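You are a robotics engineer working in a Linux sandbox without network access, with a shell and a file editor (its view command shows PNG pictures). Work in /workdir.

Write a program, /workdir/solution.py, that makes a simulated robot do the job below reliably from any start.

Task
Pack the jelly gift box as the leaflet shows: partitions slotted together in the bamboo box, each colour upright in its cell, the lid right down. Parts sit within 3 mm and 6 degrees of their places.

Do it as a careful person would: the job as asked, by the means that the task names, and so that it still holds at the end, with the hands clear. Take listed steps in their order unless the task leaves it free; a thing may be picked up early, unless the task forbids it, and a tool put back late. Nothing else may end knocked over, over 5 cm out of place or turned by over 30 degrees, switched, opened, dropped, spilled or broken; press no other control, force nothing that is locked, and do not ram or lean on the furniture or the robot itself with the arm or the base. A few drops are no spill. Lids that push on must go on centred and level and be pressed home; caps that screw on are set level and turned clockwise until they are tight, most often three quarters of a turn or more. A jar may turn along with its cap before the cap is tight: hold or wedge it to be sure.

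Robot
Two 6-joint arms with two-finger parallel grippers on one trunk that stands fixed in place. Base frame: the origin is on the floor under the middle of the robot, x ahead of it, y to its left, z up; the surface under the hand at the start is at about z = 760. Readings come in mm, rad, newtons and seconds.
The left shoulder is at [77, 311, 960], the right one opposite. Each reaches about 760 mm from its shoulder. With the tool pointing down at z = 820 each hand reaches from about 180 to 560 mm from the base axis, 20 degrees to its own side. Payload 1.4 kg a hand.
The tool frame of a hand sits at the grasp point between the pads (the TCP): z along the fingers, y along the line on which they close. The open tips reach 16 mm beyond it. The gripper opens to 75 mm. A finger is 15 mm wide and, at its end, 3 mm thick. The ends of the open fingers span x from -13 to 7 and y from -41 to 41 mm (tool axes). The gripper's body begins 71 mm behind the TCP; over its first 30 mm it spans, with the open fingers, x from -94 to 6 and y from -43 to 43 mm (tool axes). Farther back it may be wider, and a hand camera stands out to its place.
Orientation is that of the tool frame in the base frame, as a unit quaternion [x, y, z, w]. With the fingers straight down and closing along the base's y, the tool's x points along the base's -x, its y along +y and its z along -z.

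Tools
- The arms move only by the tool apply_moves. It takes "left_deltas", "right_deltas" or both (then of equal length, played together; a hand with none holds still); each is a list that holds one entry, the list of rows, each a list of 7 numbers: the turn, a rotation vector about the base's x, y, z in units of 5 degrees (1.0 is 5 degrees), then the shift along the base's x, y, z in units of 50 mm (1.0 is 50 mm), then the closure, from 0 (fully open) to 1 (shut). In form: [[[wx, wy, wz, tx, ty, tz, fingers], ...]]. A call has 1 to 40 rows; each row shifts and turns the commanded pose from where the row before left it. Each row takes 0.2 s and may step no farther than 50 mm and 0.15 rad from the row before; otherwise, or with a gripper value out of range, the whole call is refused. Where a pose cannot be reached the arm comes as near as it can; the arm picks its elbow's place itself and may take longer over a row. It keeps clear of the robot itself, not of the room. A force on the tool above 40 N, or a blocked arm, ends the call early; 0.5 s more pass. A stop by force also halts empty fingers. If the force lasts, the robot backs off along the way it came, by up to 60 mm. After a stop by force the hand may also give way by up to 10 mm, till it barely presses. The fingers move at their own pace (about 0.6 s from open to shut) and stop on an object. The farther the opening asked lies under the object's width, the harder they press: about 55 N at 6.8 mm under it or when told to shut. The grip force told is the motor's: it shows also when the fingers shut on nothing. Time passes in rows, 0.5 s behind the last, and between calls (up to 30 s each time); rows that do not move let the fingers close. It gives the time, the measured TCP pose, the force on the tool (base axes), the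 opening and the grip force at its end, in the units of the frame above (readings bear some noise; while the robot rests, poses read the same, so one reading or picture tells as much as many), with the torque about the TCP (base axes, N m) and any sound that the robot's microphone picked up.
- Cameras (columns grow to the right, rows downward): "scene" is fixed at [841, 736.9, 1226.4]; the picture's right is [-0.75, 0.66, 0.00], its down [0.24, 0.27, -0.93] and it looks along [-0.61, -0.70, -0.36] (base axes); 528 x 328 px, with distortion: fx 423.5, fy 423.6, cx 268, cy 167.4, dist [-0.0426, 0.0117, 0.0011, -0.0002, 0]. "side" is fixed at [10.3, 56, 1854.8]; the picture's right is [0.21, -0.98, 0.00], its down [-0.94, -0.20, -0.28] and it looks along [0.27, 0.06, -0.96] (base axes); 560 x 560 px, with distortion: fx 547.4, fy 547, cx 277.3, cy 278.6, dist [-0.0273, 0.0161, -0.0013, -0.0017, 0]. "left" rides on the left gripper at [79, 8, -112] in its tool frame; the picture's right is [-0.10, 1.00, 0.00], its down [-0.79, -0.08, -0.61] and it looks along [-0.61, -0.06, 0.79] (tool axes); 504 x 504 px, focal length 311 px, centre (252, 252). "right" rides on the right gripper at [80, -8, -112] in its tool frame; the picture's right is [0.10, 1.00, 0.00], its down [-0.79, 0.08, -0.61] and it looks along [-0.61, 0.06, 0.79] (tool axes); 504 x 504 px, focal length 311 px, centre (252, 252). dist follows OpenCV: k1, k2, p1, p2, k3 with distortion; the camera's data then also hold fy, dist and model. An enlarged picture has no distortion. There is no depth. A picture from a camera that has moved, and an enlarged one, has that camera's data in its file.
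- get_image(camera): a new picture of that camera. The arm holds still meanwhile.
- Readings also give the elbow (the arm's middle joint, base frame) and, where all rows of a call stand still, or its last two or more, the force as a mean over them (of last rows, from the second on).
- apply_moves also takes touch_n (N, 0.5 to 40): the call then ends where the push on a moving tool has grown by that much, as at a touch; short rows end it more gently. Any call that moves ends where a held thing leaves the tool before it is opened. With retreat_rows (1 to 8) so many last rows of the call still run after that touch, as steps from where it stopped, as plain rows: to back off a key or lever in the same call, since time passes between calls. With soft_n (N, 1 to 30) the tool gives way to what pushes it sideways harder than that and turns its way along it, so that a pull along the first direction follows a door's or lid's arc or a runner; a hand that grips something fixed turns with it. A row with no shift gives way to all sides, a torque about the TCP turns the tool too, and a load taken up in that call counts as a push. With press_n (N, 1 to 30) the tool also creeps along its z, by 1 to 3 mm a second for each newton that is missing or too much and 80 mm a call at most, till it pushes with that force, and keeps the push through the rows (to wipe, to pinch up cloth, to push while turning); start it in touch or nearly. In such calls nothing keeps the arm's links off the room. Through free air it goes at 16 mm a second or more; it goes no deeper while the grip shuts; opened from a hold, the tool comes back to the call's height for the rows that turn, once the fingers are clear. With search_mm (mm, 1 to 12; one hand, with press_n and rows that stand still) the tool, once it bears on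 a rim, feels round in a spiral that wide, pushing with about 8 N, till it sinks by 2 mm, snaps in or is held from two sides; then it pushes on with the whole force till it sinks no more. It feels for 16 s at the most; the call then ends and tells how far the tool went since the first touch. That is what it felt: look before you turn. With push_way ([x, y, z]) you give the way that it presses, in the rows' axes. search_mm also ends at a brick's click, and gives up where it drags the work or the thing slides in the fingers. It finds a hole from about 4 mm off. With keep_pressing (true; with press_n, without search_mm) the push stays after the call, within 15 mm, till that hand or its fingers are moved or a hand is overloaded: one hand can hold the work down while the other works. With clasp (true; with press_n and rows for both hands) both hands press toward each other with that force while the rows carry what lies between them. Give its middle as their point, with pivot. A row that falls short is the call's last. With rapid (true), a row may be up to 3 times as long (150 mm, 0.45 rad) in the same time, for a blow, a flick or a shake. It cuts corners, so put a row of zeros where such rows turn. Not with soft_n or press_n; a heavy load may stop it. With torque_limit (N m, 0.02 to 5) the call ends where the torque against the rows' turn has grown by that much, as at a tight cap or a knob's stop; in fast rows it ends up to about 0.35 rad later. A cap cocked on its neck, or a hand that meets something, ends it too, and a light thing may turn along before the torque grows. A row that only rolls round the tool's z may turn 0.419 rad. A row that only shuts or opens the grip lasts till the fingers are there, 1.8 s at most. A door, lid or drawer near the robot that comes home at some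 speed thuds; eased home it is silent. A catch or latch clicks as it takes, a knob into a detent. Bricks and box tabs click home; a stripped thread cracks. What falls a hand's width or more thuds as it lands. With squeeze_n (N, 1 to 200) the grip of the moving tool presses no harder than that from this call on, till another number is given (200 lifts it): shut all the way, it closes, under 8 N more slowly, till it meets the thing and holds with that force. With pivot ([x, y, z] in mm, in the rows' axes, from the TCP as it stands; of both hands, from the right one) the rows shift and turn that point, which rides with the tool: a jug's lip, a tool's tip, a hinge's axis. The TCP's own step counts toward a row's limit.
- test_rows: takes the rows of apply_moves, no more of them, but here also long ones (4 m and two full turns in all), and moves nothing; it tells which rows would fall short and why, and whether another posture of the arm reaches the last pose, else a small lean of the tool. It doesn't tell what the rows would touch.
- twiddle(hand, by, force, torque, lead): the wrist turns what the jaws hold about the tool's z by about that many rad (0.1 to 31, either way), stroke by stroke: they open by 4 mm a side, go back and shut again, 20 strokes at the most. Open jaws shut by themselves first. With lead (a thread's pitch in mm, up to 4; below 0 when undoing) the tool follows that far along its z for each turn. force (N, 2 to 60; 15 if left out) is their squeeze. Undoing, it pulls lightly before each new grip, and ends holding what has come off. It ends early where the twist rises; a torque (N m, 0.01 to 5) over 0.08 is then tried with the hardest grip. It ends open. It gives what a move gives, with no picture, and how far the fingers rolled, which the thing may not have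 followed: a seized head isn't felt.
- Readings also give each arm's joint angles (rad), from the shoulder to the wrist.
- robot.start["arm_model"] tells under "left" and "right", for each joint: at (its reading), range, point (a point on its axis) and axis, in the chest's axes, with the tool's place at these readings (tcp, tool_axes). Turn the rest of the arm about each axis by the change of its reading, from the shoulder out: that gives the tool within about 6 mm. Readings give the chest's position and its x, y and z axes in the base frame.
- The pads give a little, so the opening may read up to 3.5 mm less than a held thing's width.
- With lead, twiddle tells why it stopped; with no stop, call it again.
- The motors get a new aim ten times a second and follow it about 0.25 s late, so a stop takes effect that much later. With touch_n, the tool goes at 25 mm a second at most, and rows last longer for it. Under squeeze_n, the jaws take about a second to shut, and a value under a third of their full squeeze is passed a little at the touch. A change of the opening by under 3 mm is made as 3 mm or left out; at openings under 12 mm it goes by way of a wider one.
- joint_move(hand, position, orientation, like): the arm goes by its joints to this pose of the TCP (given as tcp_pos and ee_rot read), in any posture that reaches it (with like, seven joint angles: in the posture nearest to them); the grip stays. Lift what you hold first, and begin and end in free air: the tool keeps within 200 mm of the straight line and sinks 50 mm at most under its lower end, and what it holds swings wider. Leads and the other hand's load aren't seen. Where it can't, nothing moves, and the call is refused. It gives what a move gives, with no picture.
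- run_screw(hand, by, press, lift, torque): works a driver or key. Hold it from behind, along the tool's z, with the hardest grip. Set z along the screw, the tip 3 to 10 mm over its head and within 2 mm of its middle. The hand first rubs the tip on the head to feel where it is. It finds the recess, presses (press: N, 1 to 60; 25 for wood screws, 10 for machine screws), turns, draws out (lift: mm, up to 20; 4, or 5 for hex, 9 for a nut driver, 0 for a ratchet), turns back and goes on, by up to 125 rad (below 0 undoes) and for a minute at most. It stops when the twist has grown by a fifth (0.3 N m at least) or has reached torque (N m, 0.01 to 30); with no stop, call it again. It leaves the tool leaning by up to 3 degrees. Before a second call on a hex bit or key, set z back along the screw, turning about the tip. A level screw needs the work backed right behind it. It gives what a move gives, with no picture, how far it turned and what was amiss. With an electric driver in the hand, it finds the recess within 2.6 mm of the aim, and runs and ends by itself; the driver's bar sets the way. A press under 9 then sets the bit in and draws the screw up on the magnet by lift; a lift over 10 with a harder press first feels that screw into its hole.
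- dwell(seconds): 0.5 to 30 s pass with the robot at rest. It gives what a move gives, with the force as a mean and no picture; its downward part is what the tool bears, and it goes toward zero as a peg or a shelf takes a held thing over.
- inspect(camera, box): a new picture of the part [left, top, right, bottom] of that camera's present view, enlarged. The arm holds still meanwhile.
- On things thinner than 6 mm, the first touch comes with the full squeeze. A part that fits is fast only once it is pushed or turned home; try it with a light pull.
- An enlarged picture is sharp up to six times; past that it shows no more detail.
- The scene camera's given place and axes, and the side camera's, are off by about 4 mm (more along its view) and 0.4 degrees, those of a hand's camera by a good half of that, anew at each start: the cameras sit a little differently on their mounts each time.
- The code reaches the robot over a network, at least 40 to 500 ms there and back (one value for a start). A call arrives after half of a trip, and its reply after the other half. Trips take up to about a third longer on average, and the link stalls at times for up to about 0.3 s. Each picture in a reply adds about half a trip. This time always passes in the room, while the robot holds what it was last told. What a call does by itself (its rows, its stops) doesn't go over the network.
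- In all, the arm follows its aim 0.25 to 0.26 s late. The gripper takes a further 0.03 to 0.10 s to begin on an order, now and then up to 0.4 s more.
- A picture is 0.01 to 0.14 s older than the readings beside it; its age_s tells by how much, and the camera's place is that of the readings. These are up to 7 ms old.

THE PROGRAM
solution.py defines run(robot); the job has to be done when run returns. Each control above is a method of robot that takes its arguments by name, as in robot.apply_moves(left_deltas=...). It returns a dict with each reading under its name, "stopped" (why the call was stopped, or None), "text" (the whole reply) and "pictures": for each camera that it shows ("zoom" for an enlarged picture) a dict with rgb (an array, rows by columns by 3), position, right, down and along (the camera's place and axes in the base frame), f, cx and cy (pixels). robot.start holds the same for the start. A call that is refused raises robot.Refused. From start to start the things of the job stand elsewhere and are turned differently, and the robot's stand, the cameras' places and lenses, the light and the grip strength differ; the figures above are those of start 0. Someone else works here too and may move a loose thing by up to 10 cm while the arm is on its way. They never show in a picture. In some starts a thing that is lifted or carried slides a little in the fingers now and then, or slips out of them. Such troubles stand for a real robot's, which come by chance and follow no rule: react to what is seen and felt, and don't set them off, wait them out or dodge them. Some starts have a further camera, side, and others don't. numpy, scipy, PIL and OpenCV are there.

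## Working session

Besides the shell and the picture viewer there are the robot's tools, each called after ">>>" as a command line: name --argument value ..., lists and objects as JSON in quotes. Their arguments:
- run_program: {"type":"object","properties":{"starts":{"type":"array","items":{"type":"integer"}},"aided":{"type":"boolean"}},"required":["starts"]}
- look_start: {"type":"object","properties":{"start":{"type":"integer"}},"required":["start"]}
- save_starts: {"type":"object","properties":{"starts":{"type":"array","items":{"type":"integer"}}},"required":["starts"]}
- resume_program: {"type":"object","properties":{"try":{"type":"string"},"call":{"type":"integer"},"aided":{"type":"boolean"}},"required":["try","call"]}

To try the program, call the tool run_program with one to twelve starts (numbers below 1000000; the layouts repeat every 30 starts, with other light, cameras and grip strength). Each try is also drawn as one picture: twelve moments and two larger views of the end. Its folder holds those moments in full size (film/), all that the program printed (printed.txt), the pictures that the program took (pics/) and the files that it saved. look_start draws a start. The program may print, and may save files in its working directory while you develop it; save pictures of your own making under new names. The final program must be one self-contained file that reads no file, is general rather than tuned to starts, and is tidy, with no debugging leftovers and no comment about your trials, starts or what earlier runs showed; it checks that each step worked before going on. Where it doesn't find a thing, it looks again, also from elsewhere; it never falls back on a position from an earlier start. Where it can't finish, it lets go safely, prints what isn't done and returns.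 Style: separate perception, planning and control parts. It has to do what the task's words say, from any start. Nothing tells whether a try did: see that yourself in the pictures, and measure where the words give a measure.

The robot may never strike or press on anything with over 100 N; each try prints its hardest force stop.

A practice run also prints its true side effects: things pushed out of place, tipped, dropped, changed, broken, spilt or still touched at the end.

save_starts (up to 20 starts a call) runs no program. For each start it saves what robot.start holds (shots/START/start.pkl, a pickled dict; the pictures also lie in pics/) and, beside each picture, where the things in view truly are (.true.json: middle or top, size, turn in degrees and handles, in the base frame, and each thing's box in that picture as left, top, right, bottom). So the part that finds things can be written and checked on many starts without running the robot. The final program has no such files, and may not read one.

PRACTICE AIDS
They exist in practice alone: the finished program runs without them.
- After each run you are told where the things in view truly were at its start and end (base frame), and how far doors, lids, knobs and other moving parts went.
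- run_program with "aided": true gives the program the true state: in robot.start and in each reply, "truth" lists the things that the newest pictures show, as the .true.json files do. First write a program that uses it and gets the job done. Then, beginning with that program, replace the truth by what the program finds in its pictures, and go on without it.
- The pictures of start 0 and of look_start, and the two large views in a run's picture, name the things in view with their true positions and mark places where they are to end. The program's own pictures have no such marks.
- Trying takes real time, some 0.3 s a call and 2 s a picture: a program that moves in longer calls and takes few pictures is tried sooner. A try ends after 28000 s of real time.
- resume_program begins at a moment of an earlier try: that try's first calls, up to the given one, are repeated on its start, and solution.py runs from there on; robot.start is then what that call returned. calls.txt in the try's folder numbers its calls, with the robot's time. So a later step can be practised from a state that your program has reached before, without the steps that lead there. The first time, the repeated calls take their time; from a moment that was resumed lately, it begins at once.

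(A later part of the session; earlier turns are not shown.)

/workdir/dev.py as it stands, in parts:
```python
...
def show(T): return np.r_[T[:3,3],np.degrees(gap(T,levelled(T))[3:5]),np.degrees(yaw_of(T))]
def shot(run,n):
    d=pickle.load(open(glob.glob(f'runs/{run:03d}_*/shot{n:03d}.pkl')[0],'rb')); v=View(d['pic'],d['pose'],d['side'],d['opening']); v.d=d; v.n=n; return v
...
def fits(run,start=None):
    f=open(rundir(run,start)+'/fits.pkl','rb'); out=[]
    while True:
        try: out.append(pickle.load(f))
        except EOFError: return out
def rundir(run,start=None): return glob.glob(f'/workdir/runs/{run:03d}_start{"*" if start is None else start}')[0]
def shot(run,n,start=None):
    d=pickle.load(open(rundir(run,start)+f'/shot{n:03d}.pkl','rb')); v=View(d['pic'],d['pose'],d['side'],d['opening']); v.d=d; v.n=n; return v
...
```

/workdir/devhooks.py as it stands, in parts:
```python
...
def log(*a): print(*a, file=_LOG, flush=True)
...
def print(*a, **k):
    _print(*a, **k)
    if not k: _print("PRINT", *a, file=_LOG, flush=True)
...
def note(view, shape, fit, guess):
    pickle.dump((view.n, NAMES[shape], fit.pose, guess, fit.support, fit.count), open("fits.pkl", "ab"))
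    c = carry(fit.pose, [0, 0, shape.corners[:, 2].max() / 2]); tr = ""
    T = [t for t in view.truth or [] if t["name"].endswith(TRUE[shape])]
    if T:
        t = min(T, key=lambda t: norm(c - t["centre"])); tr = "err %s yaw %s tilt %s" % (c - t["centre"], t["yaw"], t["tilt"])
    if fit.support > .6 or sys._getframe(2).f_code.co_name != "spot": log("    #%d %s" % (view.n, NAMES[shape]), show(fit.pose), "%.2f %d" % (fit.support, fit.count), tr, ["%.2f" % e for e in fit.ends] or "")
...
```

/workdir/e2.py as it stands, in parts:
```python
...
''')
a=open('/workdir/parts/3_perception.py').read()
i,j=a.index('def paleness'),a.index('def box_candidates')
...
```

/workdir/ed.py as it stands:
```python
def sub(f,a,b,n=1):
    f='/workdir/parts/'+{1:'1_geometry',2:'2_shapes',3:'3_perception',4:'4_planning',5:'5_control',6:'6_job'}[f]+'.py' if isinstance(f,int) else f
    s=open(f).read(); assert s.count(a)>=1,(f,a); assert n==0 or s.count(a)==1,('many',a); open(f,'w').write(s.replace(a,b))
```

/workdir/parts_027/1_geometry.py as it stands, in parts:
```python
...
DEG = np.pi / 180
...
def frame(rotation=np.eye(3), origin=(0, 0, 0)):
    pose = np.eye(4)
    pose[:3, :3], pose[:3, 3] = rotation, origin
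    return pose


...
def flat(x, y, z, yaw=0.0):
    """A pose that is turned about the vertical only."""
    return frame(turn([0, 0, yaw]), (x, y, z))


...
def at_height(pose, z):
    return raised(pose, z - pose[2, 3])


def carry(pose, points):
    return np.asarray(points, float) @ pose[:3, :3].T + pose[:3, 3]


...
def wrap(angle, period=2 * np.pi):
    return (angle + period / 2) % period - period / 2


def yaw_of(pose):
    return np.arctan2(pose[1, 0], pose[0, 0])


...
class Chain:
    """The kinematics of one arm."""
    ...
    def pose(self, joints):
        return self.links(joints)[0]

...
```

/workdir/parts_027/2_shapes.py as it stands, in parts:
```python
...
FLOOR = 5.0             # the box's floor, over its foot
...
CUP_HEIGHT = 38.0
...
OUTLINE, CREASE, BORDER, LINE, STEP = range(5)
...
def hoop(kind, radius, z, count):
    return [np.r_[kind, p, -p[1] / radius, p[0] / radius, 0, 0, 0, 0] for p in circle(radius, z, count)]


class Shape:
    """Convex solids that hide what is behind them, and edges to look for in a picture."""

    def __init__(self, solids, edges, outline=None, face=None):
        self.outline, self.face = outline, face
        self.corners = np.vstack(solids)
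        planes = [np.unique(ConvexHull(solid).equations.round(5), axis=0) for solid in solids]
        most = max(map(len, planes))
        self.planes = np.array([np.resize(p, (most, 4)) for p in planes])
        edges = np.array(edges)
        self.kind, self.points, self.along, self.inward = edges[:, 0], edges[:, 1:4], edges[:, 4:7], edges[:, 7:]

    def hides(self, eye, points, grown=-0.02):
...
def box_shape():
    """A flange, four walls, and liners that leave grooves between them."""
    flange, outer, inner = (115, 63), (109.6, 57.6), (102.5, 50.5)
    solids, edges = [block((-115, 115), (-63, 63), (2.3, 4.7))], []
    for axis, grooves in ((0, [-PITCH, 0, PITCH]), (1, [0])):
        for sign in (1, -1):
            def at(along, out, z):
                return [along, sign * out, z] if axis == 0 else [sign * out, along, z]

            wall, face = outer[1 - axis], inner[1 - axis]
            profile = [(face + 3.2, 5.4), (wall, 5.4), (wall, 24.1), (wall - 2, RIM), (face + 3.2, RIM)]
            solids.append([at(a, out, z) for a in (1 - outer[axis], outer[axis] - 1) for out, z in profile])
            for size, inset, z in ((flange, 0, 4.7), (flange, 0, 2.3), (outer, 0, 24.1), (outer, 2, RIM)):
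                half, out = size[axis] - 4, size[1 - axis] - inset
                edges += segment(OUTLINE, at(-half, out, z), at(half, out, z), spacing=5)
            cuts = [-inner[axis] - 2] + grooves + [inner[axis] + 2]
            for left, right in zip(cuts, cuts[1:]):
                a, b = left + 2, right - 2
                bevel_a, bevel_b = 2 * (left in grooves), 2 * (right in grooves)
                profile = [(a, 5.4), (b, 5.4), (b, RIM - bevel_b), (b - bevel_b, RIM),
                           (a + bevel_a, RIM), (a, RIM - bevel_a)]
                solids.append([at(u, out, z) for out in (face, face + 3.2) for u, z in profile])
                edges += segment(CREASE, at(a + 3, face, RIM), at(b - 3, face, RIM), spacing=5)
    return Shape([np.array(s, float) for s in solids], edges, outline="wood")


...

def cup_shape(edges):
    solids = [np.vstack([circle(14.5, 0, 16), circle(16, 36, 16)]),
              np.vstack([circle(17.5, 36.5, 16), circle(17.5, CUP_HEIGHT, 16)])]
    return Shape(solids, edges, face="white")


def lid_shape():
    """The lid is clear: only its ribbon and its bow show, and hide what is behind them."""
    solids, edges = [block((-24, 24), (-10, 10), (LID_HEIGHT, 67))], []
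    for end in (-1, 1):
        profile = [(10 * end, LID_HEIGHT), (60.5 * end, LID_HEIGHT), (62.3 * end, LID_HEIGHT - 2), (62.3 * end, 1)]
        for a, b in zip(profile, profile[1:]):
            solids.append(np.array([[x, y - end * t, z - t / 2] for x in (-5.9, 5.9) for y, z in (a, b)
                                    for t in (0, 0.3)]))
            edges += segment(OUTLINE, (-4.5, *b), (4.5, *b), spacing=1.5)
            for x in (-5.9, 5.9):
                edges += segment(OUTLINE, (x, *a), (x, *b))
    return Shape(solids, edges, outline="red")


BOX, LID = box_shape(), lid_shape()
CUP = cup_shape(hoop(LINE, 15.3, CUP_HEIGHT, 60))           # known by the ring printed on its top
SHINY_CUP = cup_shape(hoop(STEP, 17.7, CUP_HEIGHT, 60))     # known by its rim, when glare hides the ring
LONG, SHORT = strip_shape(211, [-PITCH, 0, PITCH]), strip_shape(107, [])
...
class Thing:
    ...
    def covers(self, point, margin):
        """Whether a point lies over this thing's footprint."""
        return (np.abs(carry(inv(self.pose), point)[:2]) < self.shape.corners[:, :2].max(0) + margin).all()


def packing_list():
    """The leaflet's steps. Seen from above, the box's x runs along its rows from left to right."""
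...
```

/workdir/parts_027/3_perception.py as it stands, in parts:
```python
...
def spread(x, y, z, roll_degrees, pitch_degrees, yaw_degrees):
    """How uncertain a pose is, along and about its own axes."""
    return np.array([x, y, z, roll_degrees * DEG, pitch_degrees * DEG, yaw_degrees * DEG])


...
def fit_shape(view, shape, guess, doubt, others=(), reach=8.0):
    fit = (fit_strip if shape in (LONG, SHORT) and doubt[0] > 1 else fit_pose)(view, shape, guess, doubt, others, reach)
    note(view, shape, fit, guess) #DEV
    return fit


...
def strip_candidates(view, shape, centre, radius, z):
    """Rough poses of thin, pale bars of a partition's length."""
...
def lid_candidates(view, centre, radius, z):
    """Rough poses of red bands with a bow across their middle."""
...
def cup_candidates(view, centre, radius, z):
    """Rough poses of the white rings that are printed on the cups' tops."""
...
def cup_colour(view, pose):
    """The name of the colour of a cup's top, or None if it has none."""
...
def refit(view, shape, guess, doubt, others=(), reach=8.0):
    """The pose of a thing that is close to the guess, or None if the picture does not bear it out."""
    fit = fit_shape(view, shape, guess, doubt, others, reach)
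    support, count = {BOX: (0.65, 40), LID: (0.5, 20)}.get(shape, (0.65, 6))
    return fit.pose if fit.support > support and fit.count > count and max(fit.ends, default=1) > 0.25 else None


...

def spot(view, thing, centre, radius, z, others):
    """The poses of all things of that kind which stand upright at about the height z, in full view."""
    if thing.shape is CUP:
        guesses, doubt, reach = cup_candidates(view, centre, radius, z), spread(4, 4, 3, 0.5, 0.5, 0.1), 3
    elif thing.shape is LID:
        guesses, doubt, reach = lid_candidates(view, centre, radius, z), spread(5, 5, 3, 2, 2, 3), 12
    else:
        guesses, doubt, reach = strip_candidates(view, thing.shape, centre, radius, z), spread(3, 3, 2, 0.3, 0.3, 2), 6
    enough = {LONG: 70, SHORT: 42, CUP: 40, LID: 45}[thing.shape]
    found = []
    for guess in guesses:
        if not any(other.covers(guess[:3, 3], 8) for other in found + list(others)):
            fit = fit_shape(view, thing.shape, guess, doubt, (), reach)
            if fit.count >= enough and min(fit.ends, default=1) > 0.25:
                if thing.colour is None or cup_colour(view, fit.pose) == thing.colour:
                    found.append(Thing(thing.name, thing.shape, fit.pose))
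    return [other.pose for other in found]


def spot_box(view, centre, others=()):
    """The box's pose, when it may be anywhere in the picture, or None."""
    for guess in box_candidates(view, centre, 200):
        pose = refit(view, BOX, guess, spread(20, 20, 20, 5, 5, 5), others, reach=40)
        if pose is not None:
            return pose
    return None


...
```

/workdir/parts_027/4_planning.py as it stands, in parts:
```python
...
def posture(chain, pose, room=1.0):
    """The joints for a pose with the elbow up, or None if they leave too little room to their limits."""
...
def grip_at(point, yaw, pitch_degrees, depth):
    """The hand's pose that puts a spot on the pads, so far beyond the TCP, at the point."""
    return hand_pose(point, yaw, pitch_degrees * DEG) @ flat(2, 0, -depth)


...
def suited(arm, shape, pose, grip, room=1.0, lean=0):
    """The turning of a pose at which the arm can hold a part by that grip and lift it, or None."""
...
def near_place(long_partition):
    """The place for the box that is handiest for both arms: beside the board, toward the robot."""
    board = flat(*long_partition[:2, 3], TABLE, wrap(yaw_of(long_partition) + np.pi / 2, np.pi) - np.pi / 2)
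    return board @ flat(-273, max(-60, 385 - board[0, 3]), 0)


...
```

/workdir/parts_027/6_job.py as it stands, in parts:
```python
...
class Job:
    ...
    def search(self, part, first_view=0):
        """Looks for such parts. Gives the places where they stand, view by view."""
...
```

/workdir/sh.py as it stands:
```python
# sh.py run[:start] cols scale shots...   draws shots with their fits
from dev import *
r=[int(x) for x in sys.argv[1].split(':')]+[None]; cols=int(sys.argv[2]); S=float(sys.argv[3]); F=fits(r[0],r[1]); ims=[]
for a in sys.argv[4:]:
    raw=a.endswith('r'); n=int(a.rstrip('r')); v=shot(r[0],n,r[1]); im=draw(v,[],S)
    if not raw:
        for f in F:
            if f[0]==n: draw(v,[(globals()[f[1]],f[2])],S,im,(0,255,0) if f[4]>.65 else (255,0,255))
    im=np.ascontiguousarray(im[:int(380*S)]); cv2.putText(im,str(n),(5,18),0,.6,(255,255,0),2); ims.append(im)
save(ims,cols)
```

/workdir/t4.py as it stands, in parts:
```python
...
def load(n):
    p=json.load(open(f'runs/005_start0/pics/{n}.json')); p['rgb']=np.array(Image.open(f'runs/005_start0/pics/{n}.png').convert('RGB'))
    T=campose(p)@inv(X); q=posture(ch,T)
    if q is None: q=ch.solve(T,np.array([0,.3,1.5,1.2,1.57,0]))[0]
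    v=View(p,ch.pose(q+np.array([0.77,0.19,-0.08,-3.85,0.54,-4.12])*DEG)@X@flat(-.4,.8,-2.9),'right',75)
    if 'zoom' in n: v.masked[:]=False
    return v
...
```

```bash
cd /workdir && sed -n 365,398p runs/027_start13/log.txt | cut -c1-170; python rep.py 27 | cut -c1-1200
```

```text
    #86 CUP [426.7 -59.3 819.3  -0.6  -0.1 -44.6] 0.21 8 err [ 8.7 -8.1 -7.7] yaw -122.0 tilt 3 
    #86 CUP [431.1 -64.1 824.1  -2.9  -2.3 -44.6] 1.00 42 err [ 12.3 -12.1  -2.9] yaw -122.0 tilt 3 
held moved [ 6.1 -0.5  4.8 -0.1 -3.2  0. ]
    #86 BOX [400.9 -84.7 760.1  -0.    0.3 -90.4] 1.00 137 err [ 9.  -8.7  0.6] yaw -89.0 tilt 0 
line up 17.6 [ 6.3 -1.2 59.2 -0.2 -3.9 -0.1]
stroke 1.7 [-1.1 -0.9 -0.7 -1.   2.7 -5.5]
stroke 1.1 [-0.9  0.4 -0.4  4.1  0.8 -0.3]
stroke 0.5 [ 0.5  0.1  0.2 -2.2  1.3  0.9]
    #87 CUP [426.9 -58.4 771.   -0.    0.1 -44.4] 1.00 42 err [ 11.9 -12.4  -3. ] yaw -122.0 tilt 1 
held moved [ 0.1 -0.   0.  -0.  -0.1  0. ]
    #87 BOX [400.5 -85.2 759.5   0.1   0.3 -90.5] 1.00 142 err [ 8.6 -9.2  0. ] yaw -89.0 tilt 0 
line up 1.0 [-0.6  0.8  6.6  0.1 -0.2  0.2]
lowered [ 0.3  0.3 -2.1 -1.1  3.4  0.4] [ 6.1 -4.5  3.3]
    #88 BOX [400.6 -85.1 759.3   0.1   0.3 -90.4] 1.00 136 err [ 8.7 -9.1 -0.2] yaw -89.0 tilt 0 
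    #88 CUP [425.6 -57.2 764.2   0.2   0.3 -44.4] 1.00 40 err [ 10.7 -10.2  -1.8] yaw -122.0 tilt 1 
held moved [-1.9  0.4 -0.   0.   0.2  0. ]
standing [-2.3  0.7 -0.   0.1  0.   0.1]
    #89 CUP [424.7 -56.5 770.4   0.6   0.8 -44.4] 1.00 40 err [ 11.  -10.7  -0.6] yaw -122.0 tilt 2 
held moved [-0.2 -0.1 -0.   0.   0.2  0. ]
    #89 BOX [401.  -85.6 760.3  -0.    0.3 -90.4] 1.00 148 err [ 9.1 -9.6  0.8] yaw -89.0 tilt 0 
line up 4.2 [-4.1  0.6  5.2  0.1  0.8  0.1]
stroke 0.6 [-0.4 -0.2 -0.5  0.7  2.8 -3.1]
    #90 CUP [427.8 -59.3 771.8  -0.1   0.1 -44.2] 1.00 40 err [  9.9 -11.3  -1.2] yaw -122.0 tilt 1 
held moved [-0.1 -0.  -0.   0.   0.1  0. ]
    #90 BOX [400.6 -85.3 759.7   0.    0.3 -90.4] 1.00 125 err [ 8.7 -9.3  0.2] yaw -89.0 tilt 0 
line up 1.1 [ 0.5  0.8  7.3  0.  -0.2  0.3]
lowered [ 0.1  1.3 -2.9 -5.2 -0.9 -0.8] [ 1.8 -1.5  3.7]
    #91 BOX [400.6 -85.3 759.3   0.    0.3 -90.4] 1.00 133 err [ 8.6 -9.3 -0.2] yaw -89.0 tilt 0 
    #91 CUP [426.3 -59.5 764.2   0.3   0.3 -44.4] 0.97 39 err [ 9.4 -9.6 -0.9] yaw -122.0 tilt 1 
held moved [-1.1  0.2 -0.   0.   0.1  0. ]
standing [-0.3 -0.3  0.   0.1  0.2  0.2]
    #92 BOX [400.8 -84.1 760.2   0.    0.3 -90.1] 1.00 127 err [ 9.9 -8.1  0.7] yaw -89.0 tilt 0 
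    #92 CUP [426.  -58.3 765.    0.1   0.2 -90.1] 1.00 60 err [10.1 -9.4  0. ] yaw -122.0 tilt 0 
seated 0.9 0.1 [ 0.2 -0.8 -0.   0.1  0.   0. ]
start1 146 pics cal66:1.01 |lon [board shift [19.5  0.   1.3]] 0.0/0.2 |sho 0.0/0.2 |sho <short is held up> |sho1 <short is held up> |sho2 <short is held up> |sho3 0.1/0.2 |sho 0.1/0.8 |red 1.3/0.1 |pur 0.9/0.1 |gre 0.8/0.2 |ora <orange cup is not where it was> |ora1 1.7/0.1 |ora (slid [ 3.3 -0.1  2.2  0.  -3.7 -0. ]) 1.3/0.1 |gre 1.3/0.1 |pur (slid [ 2.2 -0.7  0.   0.   0.1  0. ]) 0.9/0.1 |red 0.9/0.2 |red 1.3/0.1 |pur 0.8/0.1 |gre 1.0/0.1 |ora 1.8/0.1 |ora 1.4/0.2 |gre 1.3/0.1 |pur 0.9/0.1 |red 0.8/0.1 |lid 1.6/0.4
start2 73 pics cal66:1.21 |lon [board shift [19.6 -1.4  1.1]] 0.1/1.0 |sho 0.2/0.9 |sho 0.1/0.9 |sho <short is not where it was> |sho1 <short is not where it was> |sho2 <short is not where it was> |sho3 <no short was found within reach> |sho4 <short is not where it was> |sho5 <short is not where it was> |sho6 <short is not where it was> |sho7 <no short was found within reach> <Stopped: short could not be packed>
start4 136 pics cal66:1.23 |lon 0.1/1.1 |sho 0.1/0.2 |sho 0.1/0.5 |sho 0.3/1.0 |red (slid [ 2.7 -1.5  0.   0.  -0.2 -0. ]) (slid [ 0.1  0.3  1.6 -0.  -3.1  0. ]) (slid [-0.1 -0.7 -1.4  0.1  3.6  0. ]) (slid [-0.2  0.5  0.5 -0.1 -3.1  0. ]) (slid [-0.1 -0.4 -1.4  0.1  3.8  0. ]) (slid [ 0.1  0.4  1.9 -0.1 -5.3  0. ]) (slid [-0.2 -0.3 -1.3 -0.1  2.4 -0. ]) (slid [ 0.6  0.3  1.3 -0.  -2.1  0. ]) (slid [ 0.6 -0.4 -0.1 -0.1  2.2 -0. ]) 0.8/0.1 |pur 0.3/0.0 |gre (slid [-2.1  0.  -0.   0.   0.2  0. ]) 1.2/0.1 |ora 0.7/0.1 |ora <orange cup is not where it was> |ora1 1.9/0.1 |gre 1.4/0.2 |pur (slid [-2.5 -0.2 -0.  -0.   0.2 -0. ]) 0.6/0.1 |red 1.9/0.2 |red 0.5/0.0 |pur 0.1/0.0 |gre 1.1/0.1 |ora 0.9/0.1 |ora 1.9/0.1 |gre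 1.3/0.2 |pur 0.7/0.1 |red 1.8/0.1 |lid 0.5/0.5
start7 144 pics cal66:0.87 [box pinched 6.5] cal66:1.26 |lon 0.1/1.1 |sho <short is held up> |sho1 0.2/0.8 |sho 0.1/0.9 |sho 0.1/1.0 |red 0.9/0.1 |pur 1.5/0.0 |gre 1.5/0.1 |ora 0.9/0.0 |ora 1.5/0.1 |gre 0.7/0.0 |pur 1.0/0.1 |red 0.7/0.0 |red 0.9/0.1 |pur 1.4/0.1 |gre 1.6/0.1 |ora 0.9/0.0 |ora 1.4/0.1 |gre 0.8/0.0 |pur 1.0/0.1 |red 0.7/0.0 |lid 0.4/0.8
     moved: #015 bamboo box [-135.   -5.    0.]
start9 124 pics cal66:0.75 |lon 0.1/1.0 |sho 0.1/0.5 |sho 0.1/0.6 |sho 0.1/0.2 |red 1.1/0.1 |pur 1.5/0.1 |gre 1.7/0.0 |ora 1.2/0.1 |ora 1.0/0.1 |gre 1.1/0.0 |pur 1.3/0.1 |red 1.2/0.0 |red 1.1/0.0 |pur 1.5/0.2 |gre 1.7/0.0 |ora 1.2/0.1 |ora 1.1/0.1 |gre 1.0/0.0 |pur 1.3/0.1 |red 1.2/0.0 |lid 1.8/1.7
start10 84 pics cal66:0.90 [box pinched 6.5] cal66:0.88 |lon 0.1/1.2 |sho 0.1/0.6 |sho <short is held up> |sho1 0.1/0.3 |sho 0.1/0.9 |red 0.8/0.0 |pur <purple cup is not where it was> |pur1 <fingers came down on something> |pur2 <fingers came down on something> |pur3 <fingers came down on something> |pur4 <fingers came down on something> |pur5 <fingers came down on something> |pur6 <fingers came down on something> |pur7 <fingers came down on something> <Stopped: purple cup could not be packed>
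     moved: #015 bamboo box [-116.   11.    0.]
start11 71 pics cal66:1.25 [box pinched 6.6] cal66:1.63 |lon 0.1/0.8 |sho 0.2/1.0 |sho 0.1/0.4 |sho (slid [-2.2  0.3 -0.  -0.  -0.  -0. ]) 0.0/0.9 |red <red cup is not where it was> |red1 <red cup is not where it was> |red2 <red cup is not where it was> |red3 <red cup is not where it was> |red4 <red cup is not where it was> |red5 <red cup is not where it was> |red6 <red cup is not where it was> |red7 <red cup is not where it was> <Stopped: red cup could not be packed>
     moved: #015 bamboo box [-45.  -1.   0.]
start12 142 pics cal66:0.91 [box pinched 6.5] cal66:0.95 |lon 0.1/1.1 |sho 0.3/0.7 |sho 0.0/0.7 |sho 0.0/0.9 |red 0.9/0.1 |pur 0.8/0.0 |gre 1.0/0.1 |ora 0.2/0.1 |ora (slid [ 3.5  0.1  1.4  0.2 -4.5 -0. ]) 1.0/0.1 |gre 1.1/0.1 |pur 0.9/0.1 |red 0.1/0.1 |red 0.5/0.1 |pur 1.1/0.0 |gre 0.8/0.1 |ora 0.3/0.0 |ora 1.0/0.1 |gre 1.1/0.1 |pur 1.0/0.2 |red 0.1/0.1 |lid 0.5/1.6
     moved: #015 bamboo box [-137.   -4.    0.]
start13 144 pics cal66:0.96 |lon 0.1/0.7 |sho 0.1/1.1 |sho 0.1/0.6 |sho 0.1/0.9 |red 0.8/0.1 |pur 1.4/0.1 |gre 1.3/0.0 |ora 0.8/0.1 |ora [SHORT [  8.6  15.5 -37.3  -0.    0.   -0. ]] <left arm fell short> |ora1 [SHORT [  3.1   8.6 -33.4  -0.    0.   -0. ]] <left arm fell short> |ora2 [SHORT [ -4.7   3.6 -30.4  -0.    0.    0. ]] <left arm fell short> |ora3 (slid [ 0.8 -0.8 -2.1  0.2  1.1  0. ]) (slid [ 6.1 -0.5  4.8 -0.1 -3.2  0. ]) 0.9/0.1 |gre 1.4/0.1 |pur <purple cup is not where it was> |pur1 1.4/0.1 |red 1.3/0.1 |red 0.5/0.0 |pur 1.8/0.1 |gre 1.6/0.0 |ora 0.9/0.0 |ora 0.9/0.1 |gre 1.3/0.1 |pur 1.5/0.1 |red 1.3/0.1 |lid 2.3/1.3
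start16 70 pics cal66:0.97 [box pinched 6.6] cal66:1.13 |lon 0.1/1.1 |sho 0.1/1.1 |sho 0.1/0.8 |sho 0.1/0.4 |red <red cup is not seen in hand> |red1 <red cup is not seen in hand> |red2 <red cup is not seen in hand> |red3 <red cup is not seen in hand> |red4 <red cup is not seen in hand> |red5 (slid [ 0.4 -0.2  1.5  0.1 -3.4 -0. ]) <red cup is not seen in hand> |red6 <seat of red cup is out of reach> |red7 <seat of red cup is out of reach> <Stopped: red cup could not be packed>
     moved: #015 bamboo box [-50.   8.   0.]
start18 47 pics cal66:0.98 [box pinched 6.5] cal66:1.24 |lon 0.1/0.7 |sho (slid [ 3.7  0.7 -0.1 -0.  -0.  -0.1]) <short is not seen in hand> |sho1 <short is not seen in hand> |sho2 <short is not seen in hand> |sho3 <short is not seen in hand> |sho4 <short is not seen in hand> |sho5 <short is not seen in hand> |sho6 <short is not seen in hand> |sho7 <short is not seen in hand> <Stopped: short could not be packed>
     moved: #015 bamboo box [-150.  -11.    0.]
start19 167 pics cal66:0.78 |lon 0.1/1.1 |sho 0.2/0.6 |sho 0.0/1.0 |sho 0.0/1.0 |red 1.1/0.2 |pur (slid [-2.1 -0.2 -0.  -0.   0.2 -0. ]) 1.5/0.1 |gre 0.3/0.1 |ora 1.4/0.1 |ora 1.4/0.1 |gre (slid [-2.5 -0.3 -0.  -0.   0.2 -0. ]) 1.0/0.0 |pur 1.2/0.4 |red (slid [-1.1  0.1 -3.4  0.   0.4  0. ]) 4.3/0.2 |red1 (slid [-0.4  0.  -3.1  0.   0.1  0. ]) 2.9/0.1 |red2 (slid [-0.8  0.1 -3.4  0.1  0.   0. ]) 3.2/0.1 |red3 (slid [-0.6 -0.1 -3.  -0.1  0.2 -0. ]) 2.9/0.1 |red4 (slid [-4.  -0.5 -0.  -0.   0.1 -0. ]) 2.0/0.1 |red 1.2/0.1 |pur 1.5/0.1 |gre 0.3/0.1 |ora 1.4/0.1 |ora 1.6/0.1 |gre 1.0/0.1 |pur 1.0/0.1 |red 2.0/0.1 |lid 1.7/0.7
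```

```bash
cd /workdir && awk '/===== red cup 0/{c++} c==2' runs/027_start19/log.txt | head -75 | cut -c1-150
```

```text
===== red cup 0
    #112 CUP [326.7 278.4 762.   -0.    0.1  -0. ] 1.00 60 err [-2.3  3.4 -2. ] yaw 80.0 tilt 0 
    #112 CUP [380.5 356.4 762.   -0.    0.1  -0. ] 1.00 60 err [-2.5  3.5 -2. ] yaw 160.0 tilt 0 
    #113 CUP [381.1 356.2 761.   -0.    0.1  10. ] 1.00 60 err [-1.9  3.2 -3. ] yaw 160.0 tilt 0 
stroke 1.8 [ 1.7  0.1  1.3 -0.1 -3.  -2. ]
at grip [-0.8 -0.2  0.2] lean 0
gripped 33.1 [-0.7  0.3  2.1]
    #114 CUP [385.1 355.8 794.2   0.6  -0.1  10.2] 1.00 39 err [ 0.   2.6 -2.8] yaw 160.0 tilt 0 
held moved [ 1.8 -0.9  0.   0.1  0.   0. ]
    #115 CUP [415.6  85.7 817.7   0.5  -0.8 -32. ] 1.00 39 err [ 1.4  0.6 -2.3] yaw 118.0 tilt 1 
held moved [ 0.  0. -0.  0.  0.  0.]
    #115 BOX [ 398.4    1.7  758.5    0.2    0.1 -119. ] 0.91 101 err [ 0.5  1.7 -1. ] yaw -119.0 tilt 0 
line up 14.9 [-0.1  4.  54.   0.7 -0.5 -0.2]
stroke 1.6 [ 1.2 -0.5  0.3 -0.1 -8.3 -1.3]
stroke 0.7 [-0.5 -0.3  0.6 -1.9  0.5 -0.2]
    #116 CUP [414.1  83.3 768.6   0.4   0.1 -31.7] 1.00 39 err [ 1.2  0.2 -2.4] yaw 118.0 tilt 1 
held moved [ 0.  0. -0.  0.  0.  0.]
    #116 BOX [ 396.2    1.7  760.1    0.3    0.4 -119. ] 1.00 78 err [-1.7  1.6  0.6] yaw -119.0 tilt 0 
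line up 3.0 [ 1.9  2.1  3.1  0.2 -0.2 -0. ]
stroke 0.6 [ 0.4 -0.5  0.2  2.3 -1.4  0.4]
    #117 CUP [410.5  83.2 770.4   0.4   0.6 -31.7] 1.00 39 err [ 0.7  0.1 -2.6] yaw 118.0 tilt 1 
held moved [-0.  0. -0.  0.  0.  0.]
    #117 BOX [ 395.7    1.8  760.9    0.1    0.2 -119.1] 0.94 74 err [-2.2  1.7  1.4] yaw -119.0 tilt 0 
line up 1.0 [-0.8  0.3  4.3  0.   0.5  0.1]
lowered [ 0.5  0.4 -0.8  0.1 -3.2  1.9] [-0.1 -0.3  1.9]
    #118 BOX [ 394.9    1.2  761.2    0.     0.1 -119.2] 0.92 67 err [-3.1  1.2  1.7] yaw -119.0 tilt 0 
    #118 CUP [406.   84.3 766.3   0.1   0.3 -31.9] 0.57 21 err [-3.9  1.3  1.3] yaw 118.0 tilt 1 
    #118 CUP [409.4  83.  762.9   0.4   0.7 -31.9] 1.00 37 err [-0.4 -0.1 -2.1] yaw 118.0 tilt 1 
held moved [-1.1  0.1 -3.4  0.   0.4  0. ]
standing [-1.3  0.5 -3.4  0.   0.7 -0. ]
    #119 BOX [ 398.7    1.5  759.1    0.1   -0.1 -119. ] 0.99 140 err [ 1.7  1.5 -0.4] yaw -119.0 tilt 0 
    #119 CUP [ 410.2   84.5  764.1    0.    -0.1 -119. ] 1.00 60 err [ 1.2  1.4 -0.9] yaw 118.0 tilt 0 
seated 4.3 0.2 [-0.1 -4.2 -0.1  0.1 -0.  -0. ]
    #120 CUP [410.1  84.7 763.2   0.   -0.1 -31.6] 1.00 60 err [ 1.   1.6 -1.8] yaw 118.0 tilt 0 
stroke 0.7 [ 0.6  0.4  0.3 -0.6 -5.1  0.5]
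at grip [0.7 0.3 0.7] lean 0
gripped 33.4 [0.1 0.3 1.3]
    #121 CUP [410.2  84.2 793.1   0.3  -0.3 -31.4] 1.00 40 err [ 1.1  1.1 -1.9] yaw 118.0 tilt 0 
held moved [ 1.1 -0.9  0.   0.  -0.  -0. ]
===== red cup 1
    #122 CUP [414.5  82.7 819.2   0.3  -0.4 -31.9] 1.00 40 err [ 1.3  1.6 -2.8] yaw 118.0 tilt 0 
held moved [ 0. -0. -0. -0. -0.  0.]
    #122 BOX [ 398.5    1.9  758.1    0.1    0.  -119. ] 0.95 107 err [ 1.5  1.8 -1.4] yaw -119.0 tilt 0 
line up 15.0 [ 0.7  0.6 56.   0.4 -0.2 -0.4]
stroke 3.7 [  2.   -2.4   2.8  -5.3 -10.4  -2.8]
stroke 1.1 [ 0.8  0.  -0.2  3.8 -4.6  4.1]
stroke 0.8 [-0.7  0.3  0.5  1.9  0.2 -2.3]
    #123 CUP [414.   82.8 768.2   0.1  -0.1 -31.3] 1.00 40 err [ 0.9  0.8 -1.8] yaw 119.0 tilt 0 
held moved [ 0.  0. -0.  0. -0. -0.]
    #123 BOX [ 395.8    1.7  760.5    0.2    0.3 -119. ] 0.95 72 err [-1.2  1.7  1. ] yaw -119.0 tilt 0 
line up 3.2 [ 2.5  1.8  2.6  0.1 -0.4  0.3]
stroke 1.2 [ 0.7 -0.9  0.4  1.2 -2.7  0.7]
stroke 1.3 [ 1.  -0.4  0.3 -5.1 -2.9  0.1]
stroke 0.4 [-0.4 -0.2 -0.4  2.1 -0.6 -0.8]
    #124 CUP [411.3  82.8 771.7   0.2   0.2 -31.6] 1.00 40 err [ 1.3  0.8 -2.3] yaw 118.0 tilt 0 
held moved [ 0. -0. -0.  0. -0. -0.]
    #124 BOX [ 396.3    1.5  760.     0.4    0.4 -119. ] 0.99 81 err [-0.6  1.4  0.5] yaw -119.0 tilt 0 
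line up 0.6 [-0.4  0.4  6.2 -0.1 -0.3 -0.1]
lowered [ 0.5 -0.5 -1.7  2.7  5.7 -4.9] [-1.1  1.6  2.4]
    #125 BOX [ 395.5    1.8  760.8    0.1    0.2 -119.1] 0.93 68 err [-1.5  1.8  1.3] yaw -119.0 tilt 0 
    #125 CUP [407.6  84.4 766.    0.3   0.  -31.4] 0.62 24 err [-2.4  2.3  1. ] yaw 119.0 tilt 0 
    #125 CUP [410.9  83.  762.9   0.4   0.1 -31.4] 1.00 40 err [ 1.   0.9 -2.1] yaw 119.0 tilt 0 
held moved [-0.4  0.  -3.1  0.   0.1  0. ]
standing [-0.   0.5 -3.1  0.3  0.1  0.3]
    #126 BOX [ 398.3    1.3  759.3    0.1    0.  -119.1] 0.99 139 err [ 1.3  1.2 -0.2] yaw -119.0 tilt 0 
    #126 CUP [ 411.1   83.5  764.2    0.    -0.  -119.1] 1.00 60 err [ 1.   1.5 -0.8] yaw 119.0 tilt 0 
seated 2.9 0.1 [-0.1 -2.9 -0.1  0.1 -0.  -0. ]
    #127 CUP [410.9  84.  763.1   0.   -0.  -31.6] 1.00 60 err [ 0.9  2.  -1.9] yaw 119.0 tilt 0 
stroke 0.8 [-0.4 -0.6  1.4  2.6  0.2 -4.2]
at grip [0.5 0.1 0.7] lean 0
gripped 33.4 [0.9 0.1 2.9]
    #128 CUP [412.7  82.2 794.1   0.2  -0.1 -31.4] 1.00 40 err [ 1.6  1.2 -1.9] yaw 119.0 tilt 0 
held moved [ 1.5 -0.9  0.   0.  -0.1 -0. ]
===== red cup 2
    #129 CUP [412.2  83.1 816.2   0.3   0.2 -31.6] 1.00 40 err [ 1.3  0.9 -1.8] yaw 119.0 tilt 1 
```

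```bash
cd /workdir && python sh.py 27:19 2 1.8 118 119
```

```text
(no output)
```

View /workdir/v/a.png

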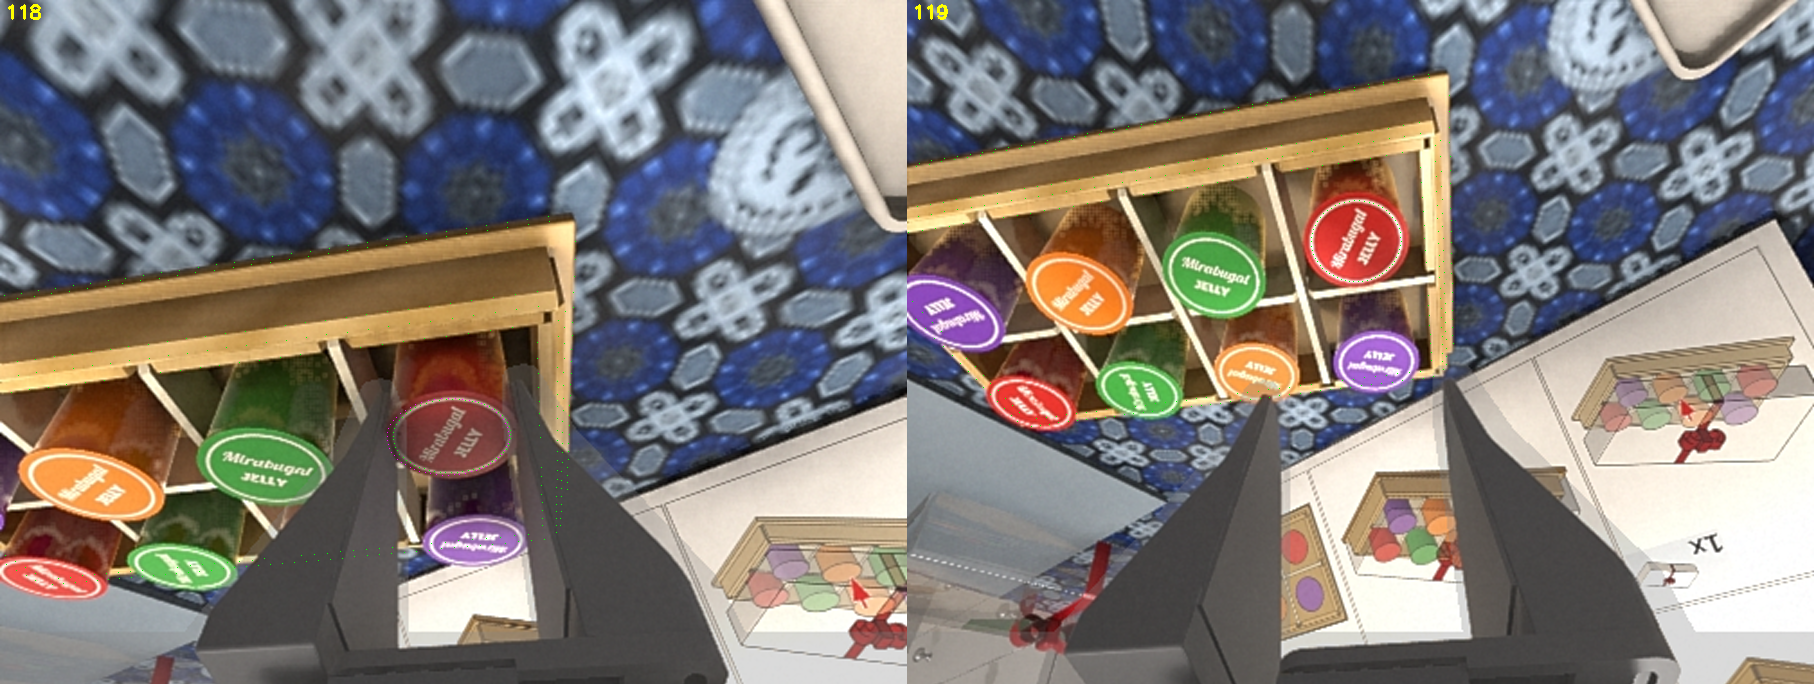

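```bash
cd /workdir && ls shots | sort -n | tr '\n' ' '; ls shots/3 shots/3/pics; python - <<'E'
import json,glob
d=json.load(open(glob.glob('/workdir/shots/3/pics/*scene*.true.json')[0])); print(str(d)[:900])
E
```

```text
0 1 2 3 4 5 6 7 8 9 10 11 12 13 14 15 16 17 18 19 shots/3:
pics
start.pkl

shots/3/pics:
000_left.json
000_left.png
000_left.true.json
000_right.json
000_right.png
000_right.true.json
000_scene.json
000_scene.png
000_scene.true.json
000_side.json
000_side.png
000_side.true.json
{'time_s': 0.0, 'things': [{'name': 'bamboo box', 'centre': [493.0, -6.0, 773.0], 'size': [230.0, 126.0, 27.0], 'yaw': -85.0, 'tilt': 0, 'foot_top_z': [760.0, 787.0], 'box': [246, 184, 320, 214]}, {'name': 'jelly cup', 'centre': [364.0, 344.0, 783.0], 'size': [35.0, 35.0, 38.0], 'yaw': -85.0, 'tilt': 0, 'foot_top_z': [764.0, 802.0], 'box': [202, 171, 211, 183]}, {'name': 'jelly cup', 'centre': [380.0, 268.0, 783.0], 'size': [35.0, 35.0, 38.0], 'yaw': -170.0, 'tilt': 0, 'foot_top_z': [764.0, 802.0], 'box': [213, 175, 223, 187]}, {'name': 'jelly cup', 'centre': [375.0, 211.0, 783.0], 'size': [35.0, 35.0, 38.0], 'yaw': -5.0, 'tilt': 0, 'foot_top_z': [764.0, 802.0], 'box': [216, 177, 227, 190]}, {'name': 'jelly cup', 'centre': [431.0, 350.0, 783.0], 'size': [35.0, 35.0, 38.0], 'yaw': 35.0, 'tilt': 0, 'foot_top_z': [764.0, 802.0], 'box': [218, 169, 228, 178]}, {'name': 'jelly cup', 'centre': 
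```

```bash
cd /workdir && cat > t2.py <<'E'
from dev import *
class A:
    def __init__(s,st,side): s.chain=Chain(st,side); s.side=side
    def reaches(s,*P,room=1.): return all(posture(s.chain,p,room) is not None for p in P)
def things(S):
    out={}
    for cam in('side','scene'):
        for f in glob.glob(f'shots/{S}/pics/000_{cam}.true.json'):
            for t in json.load(open(f))['things']: out[t['name'],tuple(t['centre'])]=t
    return list(out.values())
PIT=(0,8,15,20,25,30,35)
def least(arm,pose):
    for p in PIT:
        if suited(arm,CUP,pose,grip_at((0,0,36),0,p,7)) is not None: return p
    return 99
if __name__=='__main__':
  for S in range(20):
    st=pickle.load(open(f'shots/{S}/start.pkl','rb')); L,R=A(st,'left'),A(st,'right'); T=things(S)
    g=lambda n:[flat(*t['centre'][:2],t['foot_top_z'][0],t['yaw']*DEG) for t in T if t['name']==n]
    box=g('bamboo box')[0]; box=flat(*box[:3,3],wrap(yaw_of(box)+np.pi/2,np.pi)-np.pi/2); near=near_place(g('long partition')[0]); cups=g('jelly cup')
    seats=[p.seat for p in packing_list() if p.shape is CUP]
    print(S,'box',show(box)[[0,1,5]].round(),'L',[least(L,box@s) for s in seats],'near',show(near)[[0,1,5]].round(),'L',[least(L,near@s) for s in seats],'R',[least(R,near@s) for s in seats],'cups L',sorted(least(L,c) for c in cups),'R',sorted(least(R,c) for c in cups))
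E
python t2.py | tr -d ','
```

```text
0 box [400.   0. -90.] L [20 0 0 0 0 0 0 0] near [371.  15. -87.] L [8 0 0 0 0 0 0 0] R [0 0 0 0 0 0 15 0] cups L [0 0 0 0 0 0 0 0] R [20 25 35 35 99 99 99 99]
1 box [406. -47. -89.] L [25 20 20 0 0 0 0 0] near [375. -35. -88.] L [20 15 8 0 0 0 0 0] R [0 0 0 0 0 0 0 0] cups L [0 0 0 0 0 0 0 0] R [0 15 20 25 35 99 99 99]
2 box [ 394. -111.  -90.] L [35 30 25 20 20 0 0 0] near [385. -97. -90.] L [30 25 25 15 15 0 0 0] R [0 0 0 0 0 0 0 0] cups L [0 0 0 0 0 0 0 0] R [0 0 0 0 15 20 25 30]
3 box [493.  -6. -85.] L [35 25 25 20 20 0 15 0] near [385.   7. -90.] L [15 0 0 0 0 0 0 0] R [0 0 0 0 0 0 15 0] cups L [0 0 0 0 0 0 0 0] R [35 99 99 99 99 99 99 99]
4 box [443. -56. -73.] L [35 30 25 20 15 0 0 0] near [385. -47. -90.] L [25 15 15 0 0 0 0 0] R [0 0 0 0 0 0 0 0] cups L [0 0 0 0 0 0 0 0] R [15 20 25 25 99 99 99 99]
5 box [ 549. -105.  -99.] L [99 99 99 99 99 35 99 30] near [395. -96. -89.] L [35 25 25 15 15 0 0 0] R [0 0 0 0 0 0 0 0] cups L [0 0 0 0 0 0 15 20] R [20 30 30 99 99 99 99 99]
6 box [ 564.   70. -105.] L [35 20 30 20 30 15 30 15] near [422.  50. -91.] L [15 0 0 0 0 0 0 0] R [0 0 15 0 20 15 30 20] cups L [0 0 0 0 0 8 15 15] R [99 99 99 99 99 99 99 99]
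7 box [500.   0. -90.] L [35 25 25 20 20 8 15 0] near [385.   3. -90.] L [15 0 0 0 0 0 0 0] R [0 0 0 0 0 0 15 0] cups L [0 0 0 0 0 0 0 0] R [30 99 99 99 99 99 99 99]
8 box [445.  47. -92.] L [20 0 8 0 0 0 0 0] near [385.  53. -90.] L [0 0 0 0 0 0 0 0] R [0 0 0 0 15 0 25 15] cups L [0 0 0 0 0 0 0 0] R [35 35 99 99 99 99 99 99]
9 box [451. -48. -90.] L [35 25 25 15 20 0 8 0] near [385. -47. -90.] L [25 15 15 0 0 0 0 0] R [0 0 0 0 0 0 0 0] cups L [0 0 0 0 0 0 0 0] R [8 20 20 30 99 99 99 99]
10 box [508. -11. -88.] L [35 30 30 20 25 15 15 0] near [390.   4. -91.] L [15 0 0 0 0 0 0 0] R [0 0 0 0 0 0 15 0] cups L [0 0 0 0 0 0 0 0] R [30 99 99 99 99 99 99 99]
11 box [ 439. -150.  -88.] L [99 99 99 30 30 25 20 15] near [ 375. -148.  -88.] L [99 35 30 25 20 15 15 0] R [0 0 0 0 0 0 0 0] cups L [0 0 0 0 0 0 0 0] R [0 0 0 15 20 25 30 35]
12 box [514.   8. -88.] L [35 25 30 20 20 15 15 0] near [385.   9. -90.] L [15 0 0 0 0 0 0 0] R [0 0 0 0 0 0 15 0] cups L [0 0 0 0 0 0 0 0] R [30 35 99 99 99 99 99 99]
13 box [391. -77. -89.] L [30 25 20 15 8 0 0 0] near [385. -97. -90.] L [30 25 25 15 15 0 0 0] R [0 0 0 0 0 0 0 0] cups L [0 0 0 0 0 0 0 0] R [0 0 15 15 25 30 35 99]
14 box [499. -94. -71.] L [99 99 99 35 30 25 20 15] near [385. -97. -90.] L [30 25 25 15 15 0 0 0] R [0 0 0 0 0 0 0 0] cups L [0 0 0 0 0 0 0 15] R [15 25 25 35 99 99 99 99]
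15 box [511.  67. -86.] L [30 20 20 8 15 0 8 0] near [385.  68. -90.] L [0 0 0 0 0 0 0 0] R [0 0 0 0 20 8 25 20] cups L [0 0 0 0 0 0 0 0] R [99 99 99 99 99 99 99 99]
16 box [ 450. -150.  -90.] L [99 99 99 35 30 25 25 15] near [ 404. -137.  -94.] L [99 35 30 25 25 15 15 0] R [0 0 0 0 0 0 0 0] cups L [0 0 0 0 0 0 0 0] R [0 0 0 8 20 25 30 35]
17 box [507.  42. -95.] L [30 20 25 15 20 0 15 0] near [385.  53. -90.] L [0 0 0 0 0 0 0 0] R [0 0 0 0 15 0 25 15] cups L [0 0 0 0 0 0 0 0] R [99 99 99 99 99 99 99 99]
18 box [567.  60. -88.] L [99 30 35 25 30 15 25 15] near [412.  52. -89.] L [8 0 0 0 0 0 0 0] R [0 0 8 0 20 8 30 20] cups L [0 0 0 0 0 0 0 15] R [99 99 99 99 99 99 99 99]
19 box [ 397.    0. -120.] L [8 0 0 0 0 0 0 0] near [380.  -5. -89.] L [15 0 0 0 0 0 0 0] R [0 0 0 0 0 0 15 0] cups L [0 0 0 0 0 0 0 0] R [20 30 35 99 99 99 99 99]
```

```bash
cd /workdir && cat > p1.py <<'E'
from ed import sub
# ---- shapes
sub(2,'''    def __init__(self, solids, edges, outline=None, face=None):
        self.outline, self.face = outline, face
        self.corners = np.vstack(solids)
''','''    def __init__(self, solids, edges, outline=None, face=None, proof=(0.65, 6)):
        self.solids, self.edges = solids, np.array(edges)
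        self.outline, self.face = outline, face     # the colour channels in which the edges show
        self.proof = proof                          # the share and the number of samples that a fit needs
        self.corners = np.vstack(solids)
''')
sub(2,'''        edges = np.array(edges)
        self.kind, self.points, self.along, self.inward = edges[:, 0], edges[:, 1:4], edges[:, 4:7], edges[:, 7:]
''','''        self.kind, (self.points, self.along, self.inward) = self.edges[:, 0], np.hsplit(self.edges[:, 1:], 3)

    def joined(self, other, pose):
        """This shape with another one fixed to it."""
        spin = frame(pose[:3, :3])
        edges = np.c_[other.kind, carry(pose, other.points), carry(spin, other.along), carry(spin, other.inward)]
        solids = self.solids + [carry(pose, solid) for solid in other.solids]
        return Shape(solids, np.vstack([self.edges, edges]), self.outline, other.face, self.proof)
''')
sub(2,'edges, outline="wood")','edges, outline="wood", proof=(0.65, 40))')
sub(2,'edges, outline="red")','edges, outline="red", proof=(0.5, 20))')
sub(2,'def cup_shape(edges):','def cup_shape(edges, proof):')
sub(2,'return Shape(solids, edges, face="white")','return Shape(solids, edges, face="white", proof=proof)')
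sub(2,'''CUP = cup_shape(hoop(LINE, 15.3, CUP_HEIGHT, 60))           # known by the ring printed on its top
SHINY_CUP = cup_shape(hoop(STEP, 17.7, CUP_HEIGHT, 60))     # known by its rim, when glare hides the ring''',
'''CUP = cup_shape(hoop(LINE, 15.3, CUP_HEIGHT, 60), (0.65, 12))       # known by the ring printed on its top
SHINY_CUP = cup_shape(hoop(STEP, 17.7, CUP_HEIGHT, 60), (0.8, 12))  # known by its rim, when glare hides the ring''')
# ---- perception
sub(3,'''    support, count = {BOX: (0.65, 40), LID: (0.5, 20)}.get(shape, (0.65, 6))
    return fit.pose if fit.support > support and fit.count > count and max(fit.ends, default=1) > 0.25 else None
''','''    support, count = shape.proof
    if fit.ends and max(fit.ends) > 0.8:            # a clear end makes up for a top face seen edge-on
        support, count = 0.25, 3
    return fit.pose if fit.support > support and fit.count > count and max(fit.ends, default=1) > 0.25 else None
''')
a=open('parts/3_perception.py').read(); i=a.index('def spot(view'); j=a.index('def spot_box')
a=a[:i]+'''def spot(view, shape, centre, radius, z, others=()):
    """All things of a shape that stand upright at about the height z, in full view."""
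    if shape is CUP:
        guesses, doubt, reach = cup_candidates(view, centre, radius, z), spread(4, 4, 3, 0.5, 0.5, 0.1), 3
    elif shape is LID:
        guesses, doubt, reach = lid_candidates(view, centre, radius, z), spread(5, 5, 3, 2, 2, 3), 12
    else:
        guesses, doubt, reach = strip_candidates(view, shape, centre, radius, z), spread(3, 3, 2, 0.3, 0.3, 2), 6
    enough, ends = {LONG: (70, 2), SHORT: (42, 2), CUP: (40, 0), LID: (45, 0)}[shape]
    found = []
    for guess in guesses:
        if not any(other.covers(guess[:3, 3], 8) for other in found + list(others)):
            fit = fit_shape(view, shape, guess, doubt, (), reach)
            if fit.count >= enough and sum(end > 0.3 for end in fit.ends) == ends:
                found.append(Thing("", shape, fit.pose, colour=cup_colour(view, fit.pose) if shape is CUP else None))
    return found


'''+a[j:]
open('parts/3_perception.py','w').write(a)
E
python p1.py && sed -i 's/NAMES\[shape\]/NAMES.get(shape,"BOX")/g; s/TRUE\[shape\]/TRUE.get(shape,"bamboo box")/' devhooks.py && cat > t3.py <<'E'
from dev import *
import re
# the standing looks: the cup against the box, with the plain and with the divided box
PL=packing_list(); DIV=BOX
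for p in PL[:4]: DIV=DIV.joined(p.shape,p.seat)
res=[]
for S in (1,4,7,9,12,13,19):
    L=open(rundir(27,S)+'/log.txt').read().splitlines(); F=fits(27,S); k=-1; rows=[]
    for i,l in enumerate(L):
        if l.startswith('=====') and l.endswith(' 0'): k+=1
        if l.startswith('standing'):
            n=int(re.search(r'#(\d+)',L[i-2]).group(1)); v=shot(27,n,S)
            fb=[f for f in F if f[0]==n and f[1]=='BOX'][0]; fc=[f for f in F if f[0]==n and 'CUP' in f[1]][-1]
            cups=[Thing('',CUP,fb[3]@p.seat) for p in PL[4:k]]+[Thing('',CUP,fc[2])]
            tb=[t for t in v.d['truth'] if t['name']=='bamboo box'][0]['centre']; 
            tc=min([t['centre'] for t in v.d['truth'] if t['name']=='jelly cup'],key=lambda c:norm(np.array(c[:2])-tb[:2]-(fc[2]-fb[2])[:2,3]))
            row=[]
            for sh,oth in((BOX,[Thing('',p.shape,fb[3]@p.seat) for p in PL[:4]]+cups),(DIV,cups)):
                b=fit_shape(v,sh,fb[3],spread(4,4,2,.4,.4,2),oth,16)
                g=b.pose@at_height(inv(b.pose)@fc[2],FLOOR); c=fit_shape(v,CUP,g,spread(2,2,.02,.3,.5,.1),(),12)
                row+=[*((c.pose-b.pose)[:2,3]-(np.array(tc)-tb)[:2]),b.support,c.support]
            rows.append(row)
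    rows=np.array(rows); res.append(rows)
    print(S,len(rows),'plain mean',rows[:,:2].mean(0),'max',norm(rows[:,:2],axis=1).max().round(1),rows[:,2:4].min(0),'| divided',rows[:,4:6].mean(0),'max',norm(rows[:,4:6],axis=1).max().round(1),rows[:,6:].min(0))
r=np.vstack(res); print(r.mean(0),r.std(0))
E
python t3.py
```

```text
1 13 plain mean [ 0.71 -0.4 ] max 2.8 [0.95 1.  ] | divided [ 0.62 -0.48] max 2.8 [0.92 1.  ]
4 12 plain mean [ 1.22 -0.54] max 6.9 [0.81 0.64] | divided [ 0.9  -0.83] max 6.9 [0.81 0.64]
7 10 plain mean [ 0.22 -0.31] max 4.3 [0.96 1.  ] | divided [ 0.04 -0.49] max 4.3 [0.97 0.95]
9 13 plain mean [ 0.95 -0.13] max 2.0 [0.95 0.97] | divided [ 0.63 -0.27] max 1.5 [0.88 0.92]
12 11 plain mean [0.47 0.07] max 0.9 [0.98 1.  ] | divided [ 0.29 -0.02] max 0.8 [0.9 1. ]
13 14 plain mean [ 0.31 -0.35] max 2.3 [0.93 0.93] | divided [ 0.33 -0.36] max 2.7 [0.81 0.93]
19 16 plain mean [-0.8   0.08] max 2.2 [0.92 0.63] | divided [-0.57 -0.16] max 1.2 [0.75 0.97]
[ 0.4  -0.22  0.98  0.96  0.29 -0.36  0.93  0.98] [1.57 0.85 0.04 0.1  1.57 0.78 0.07 0.07]
```

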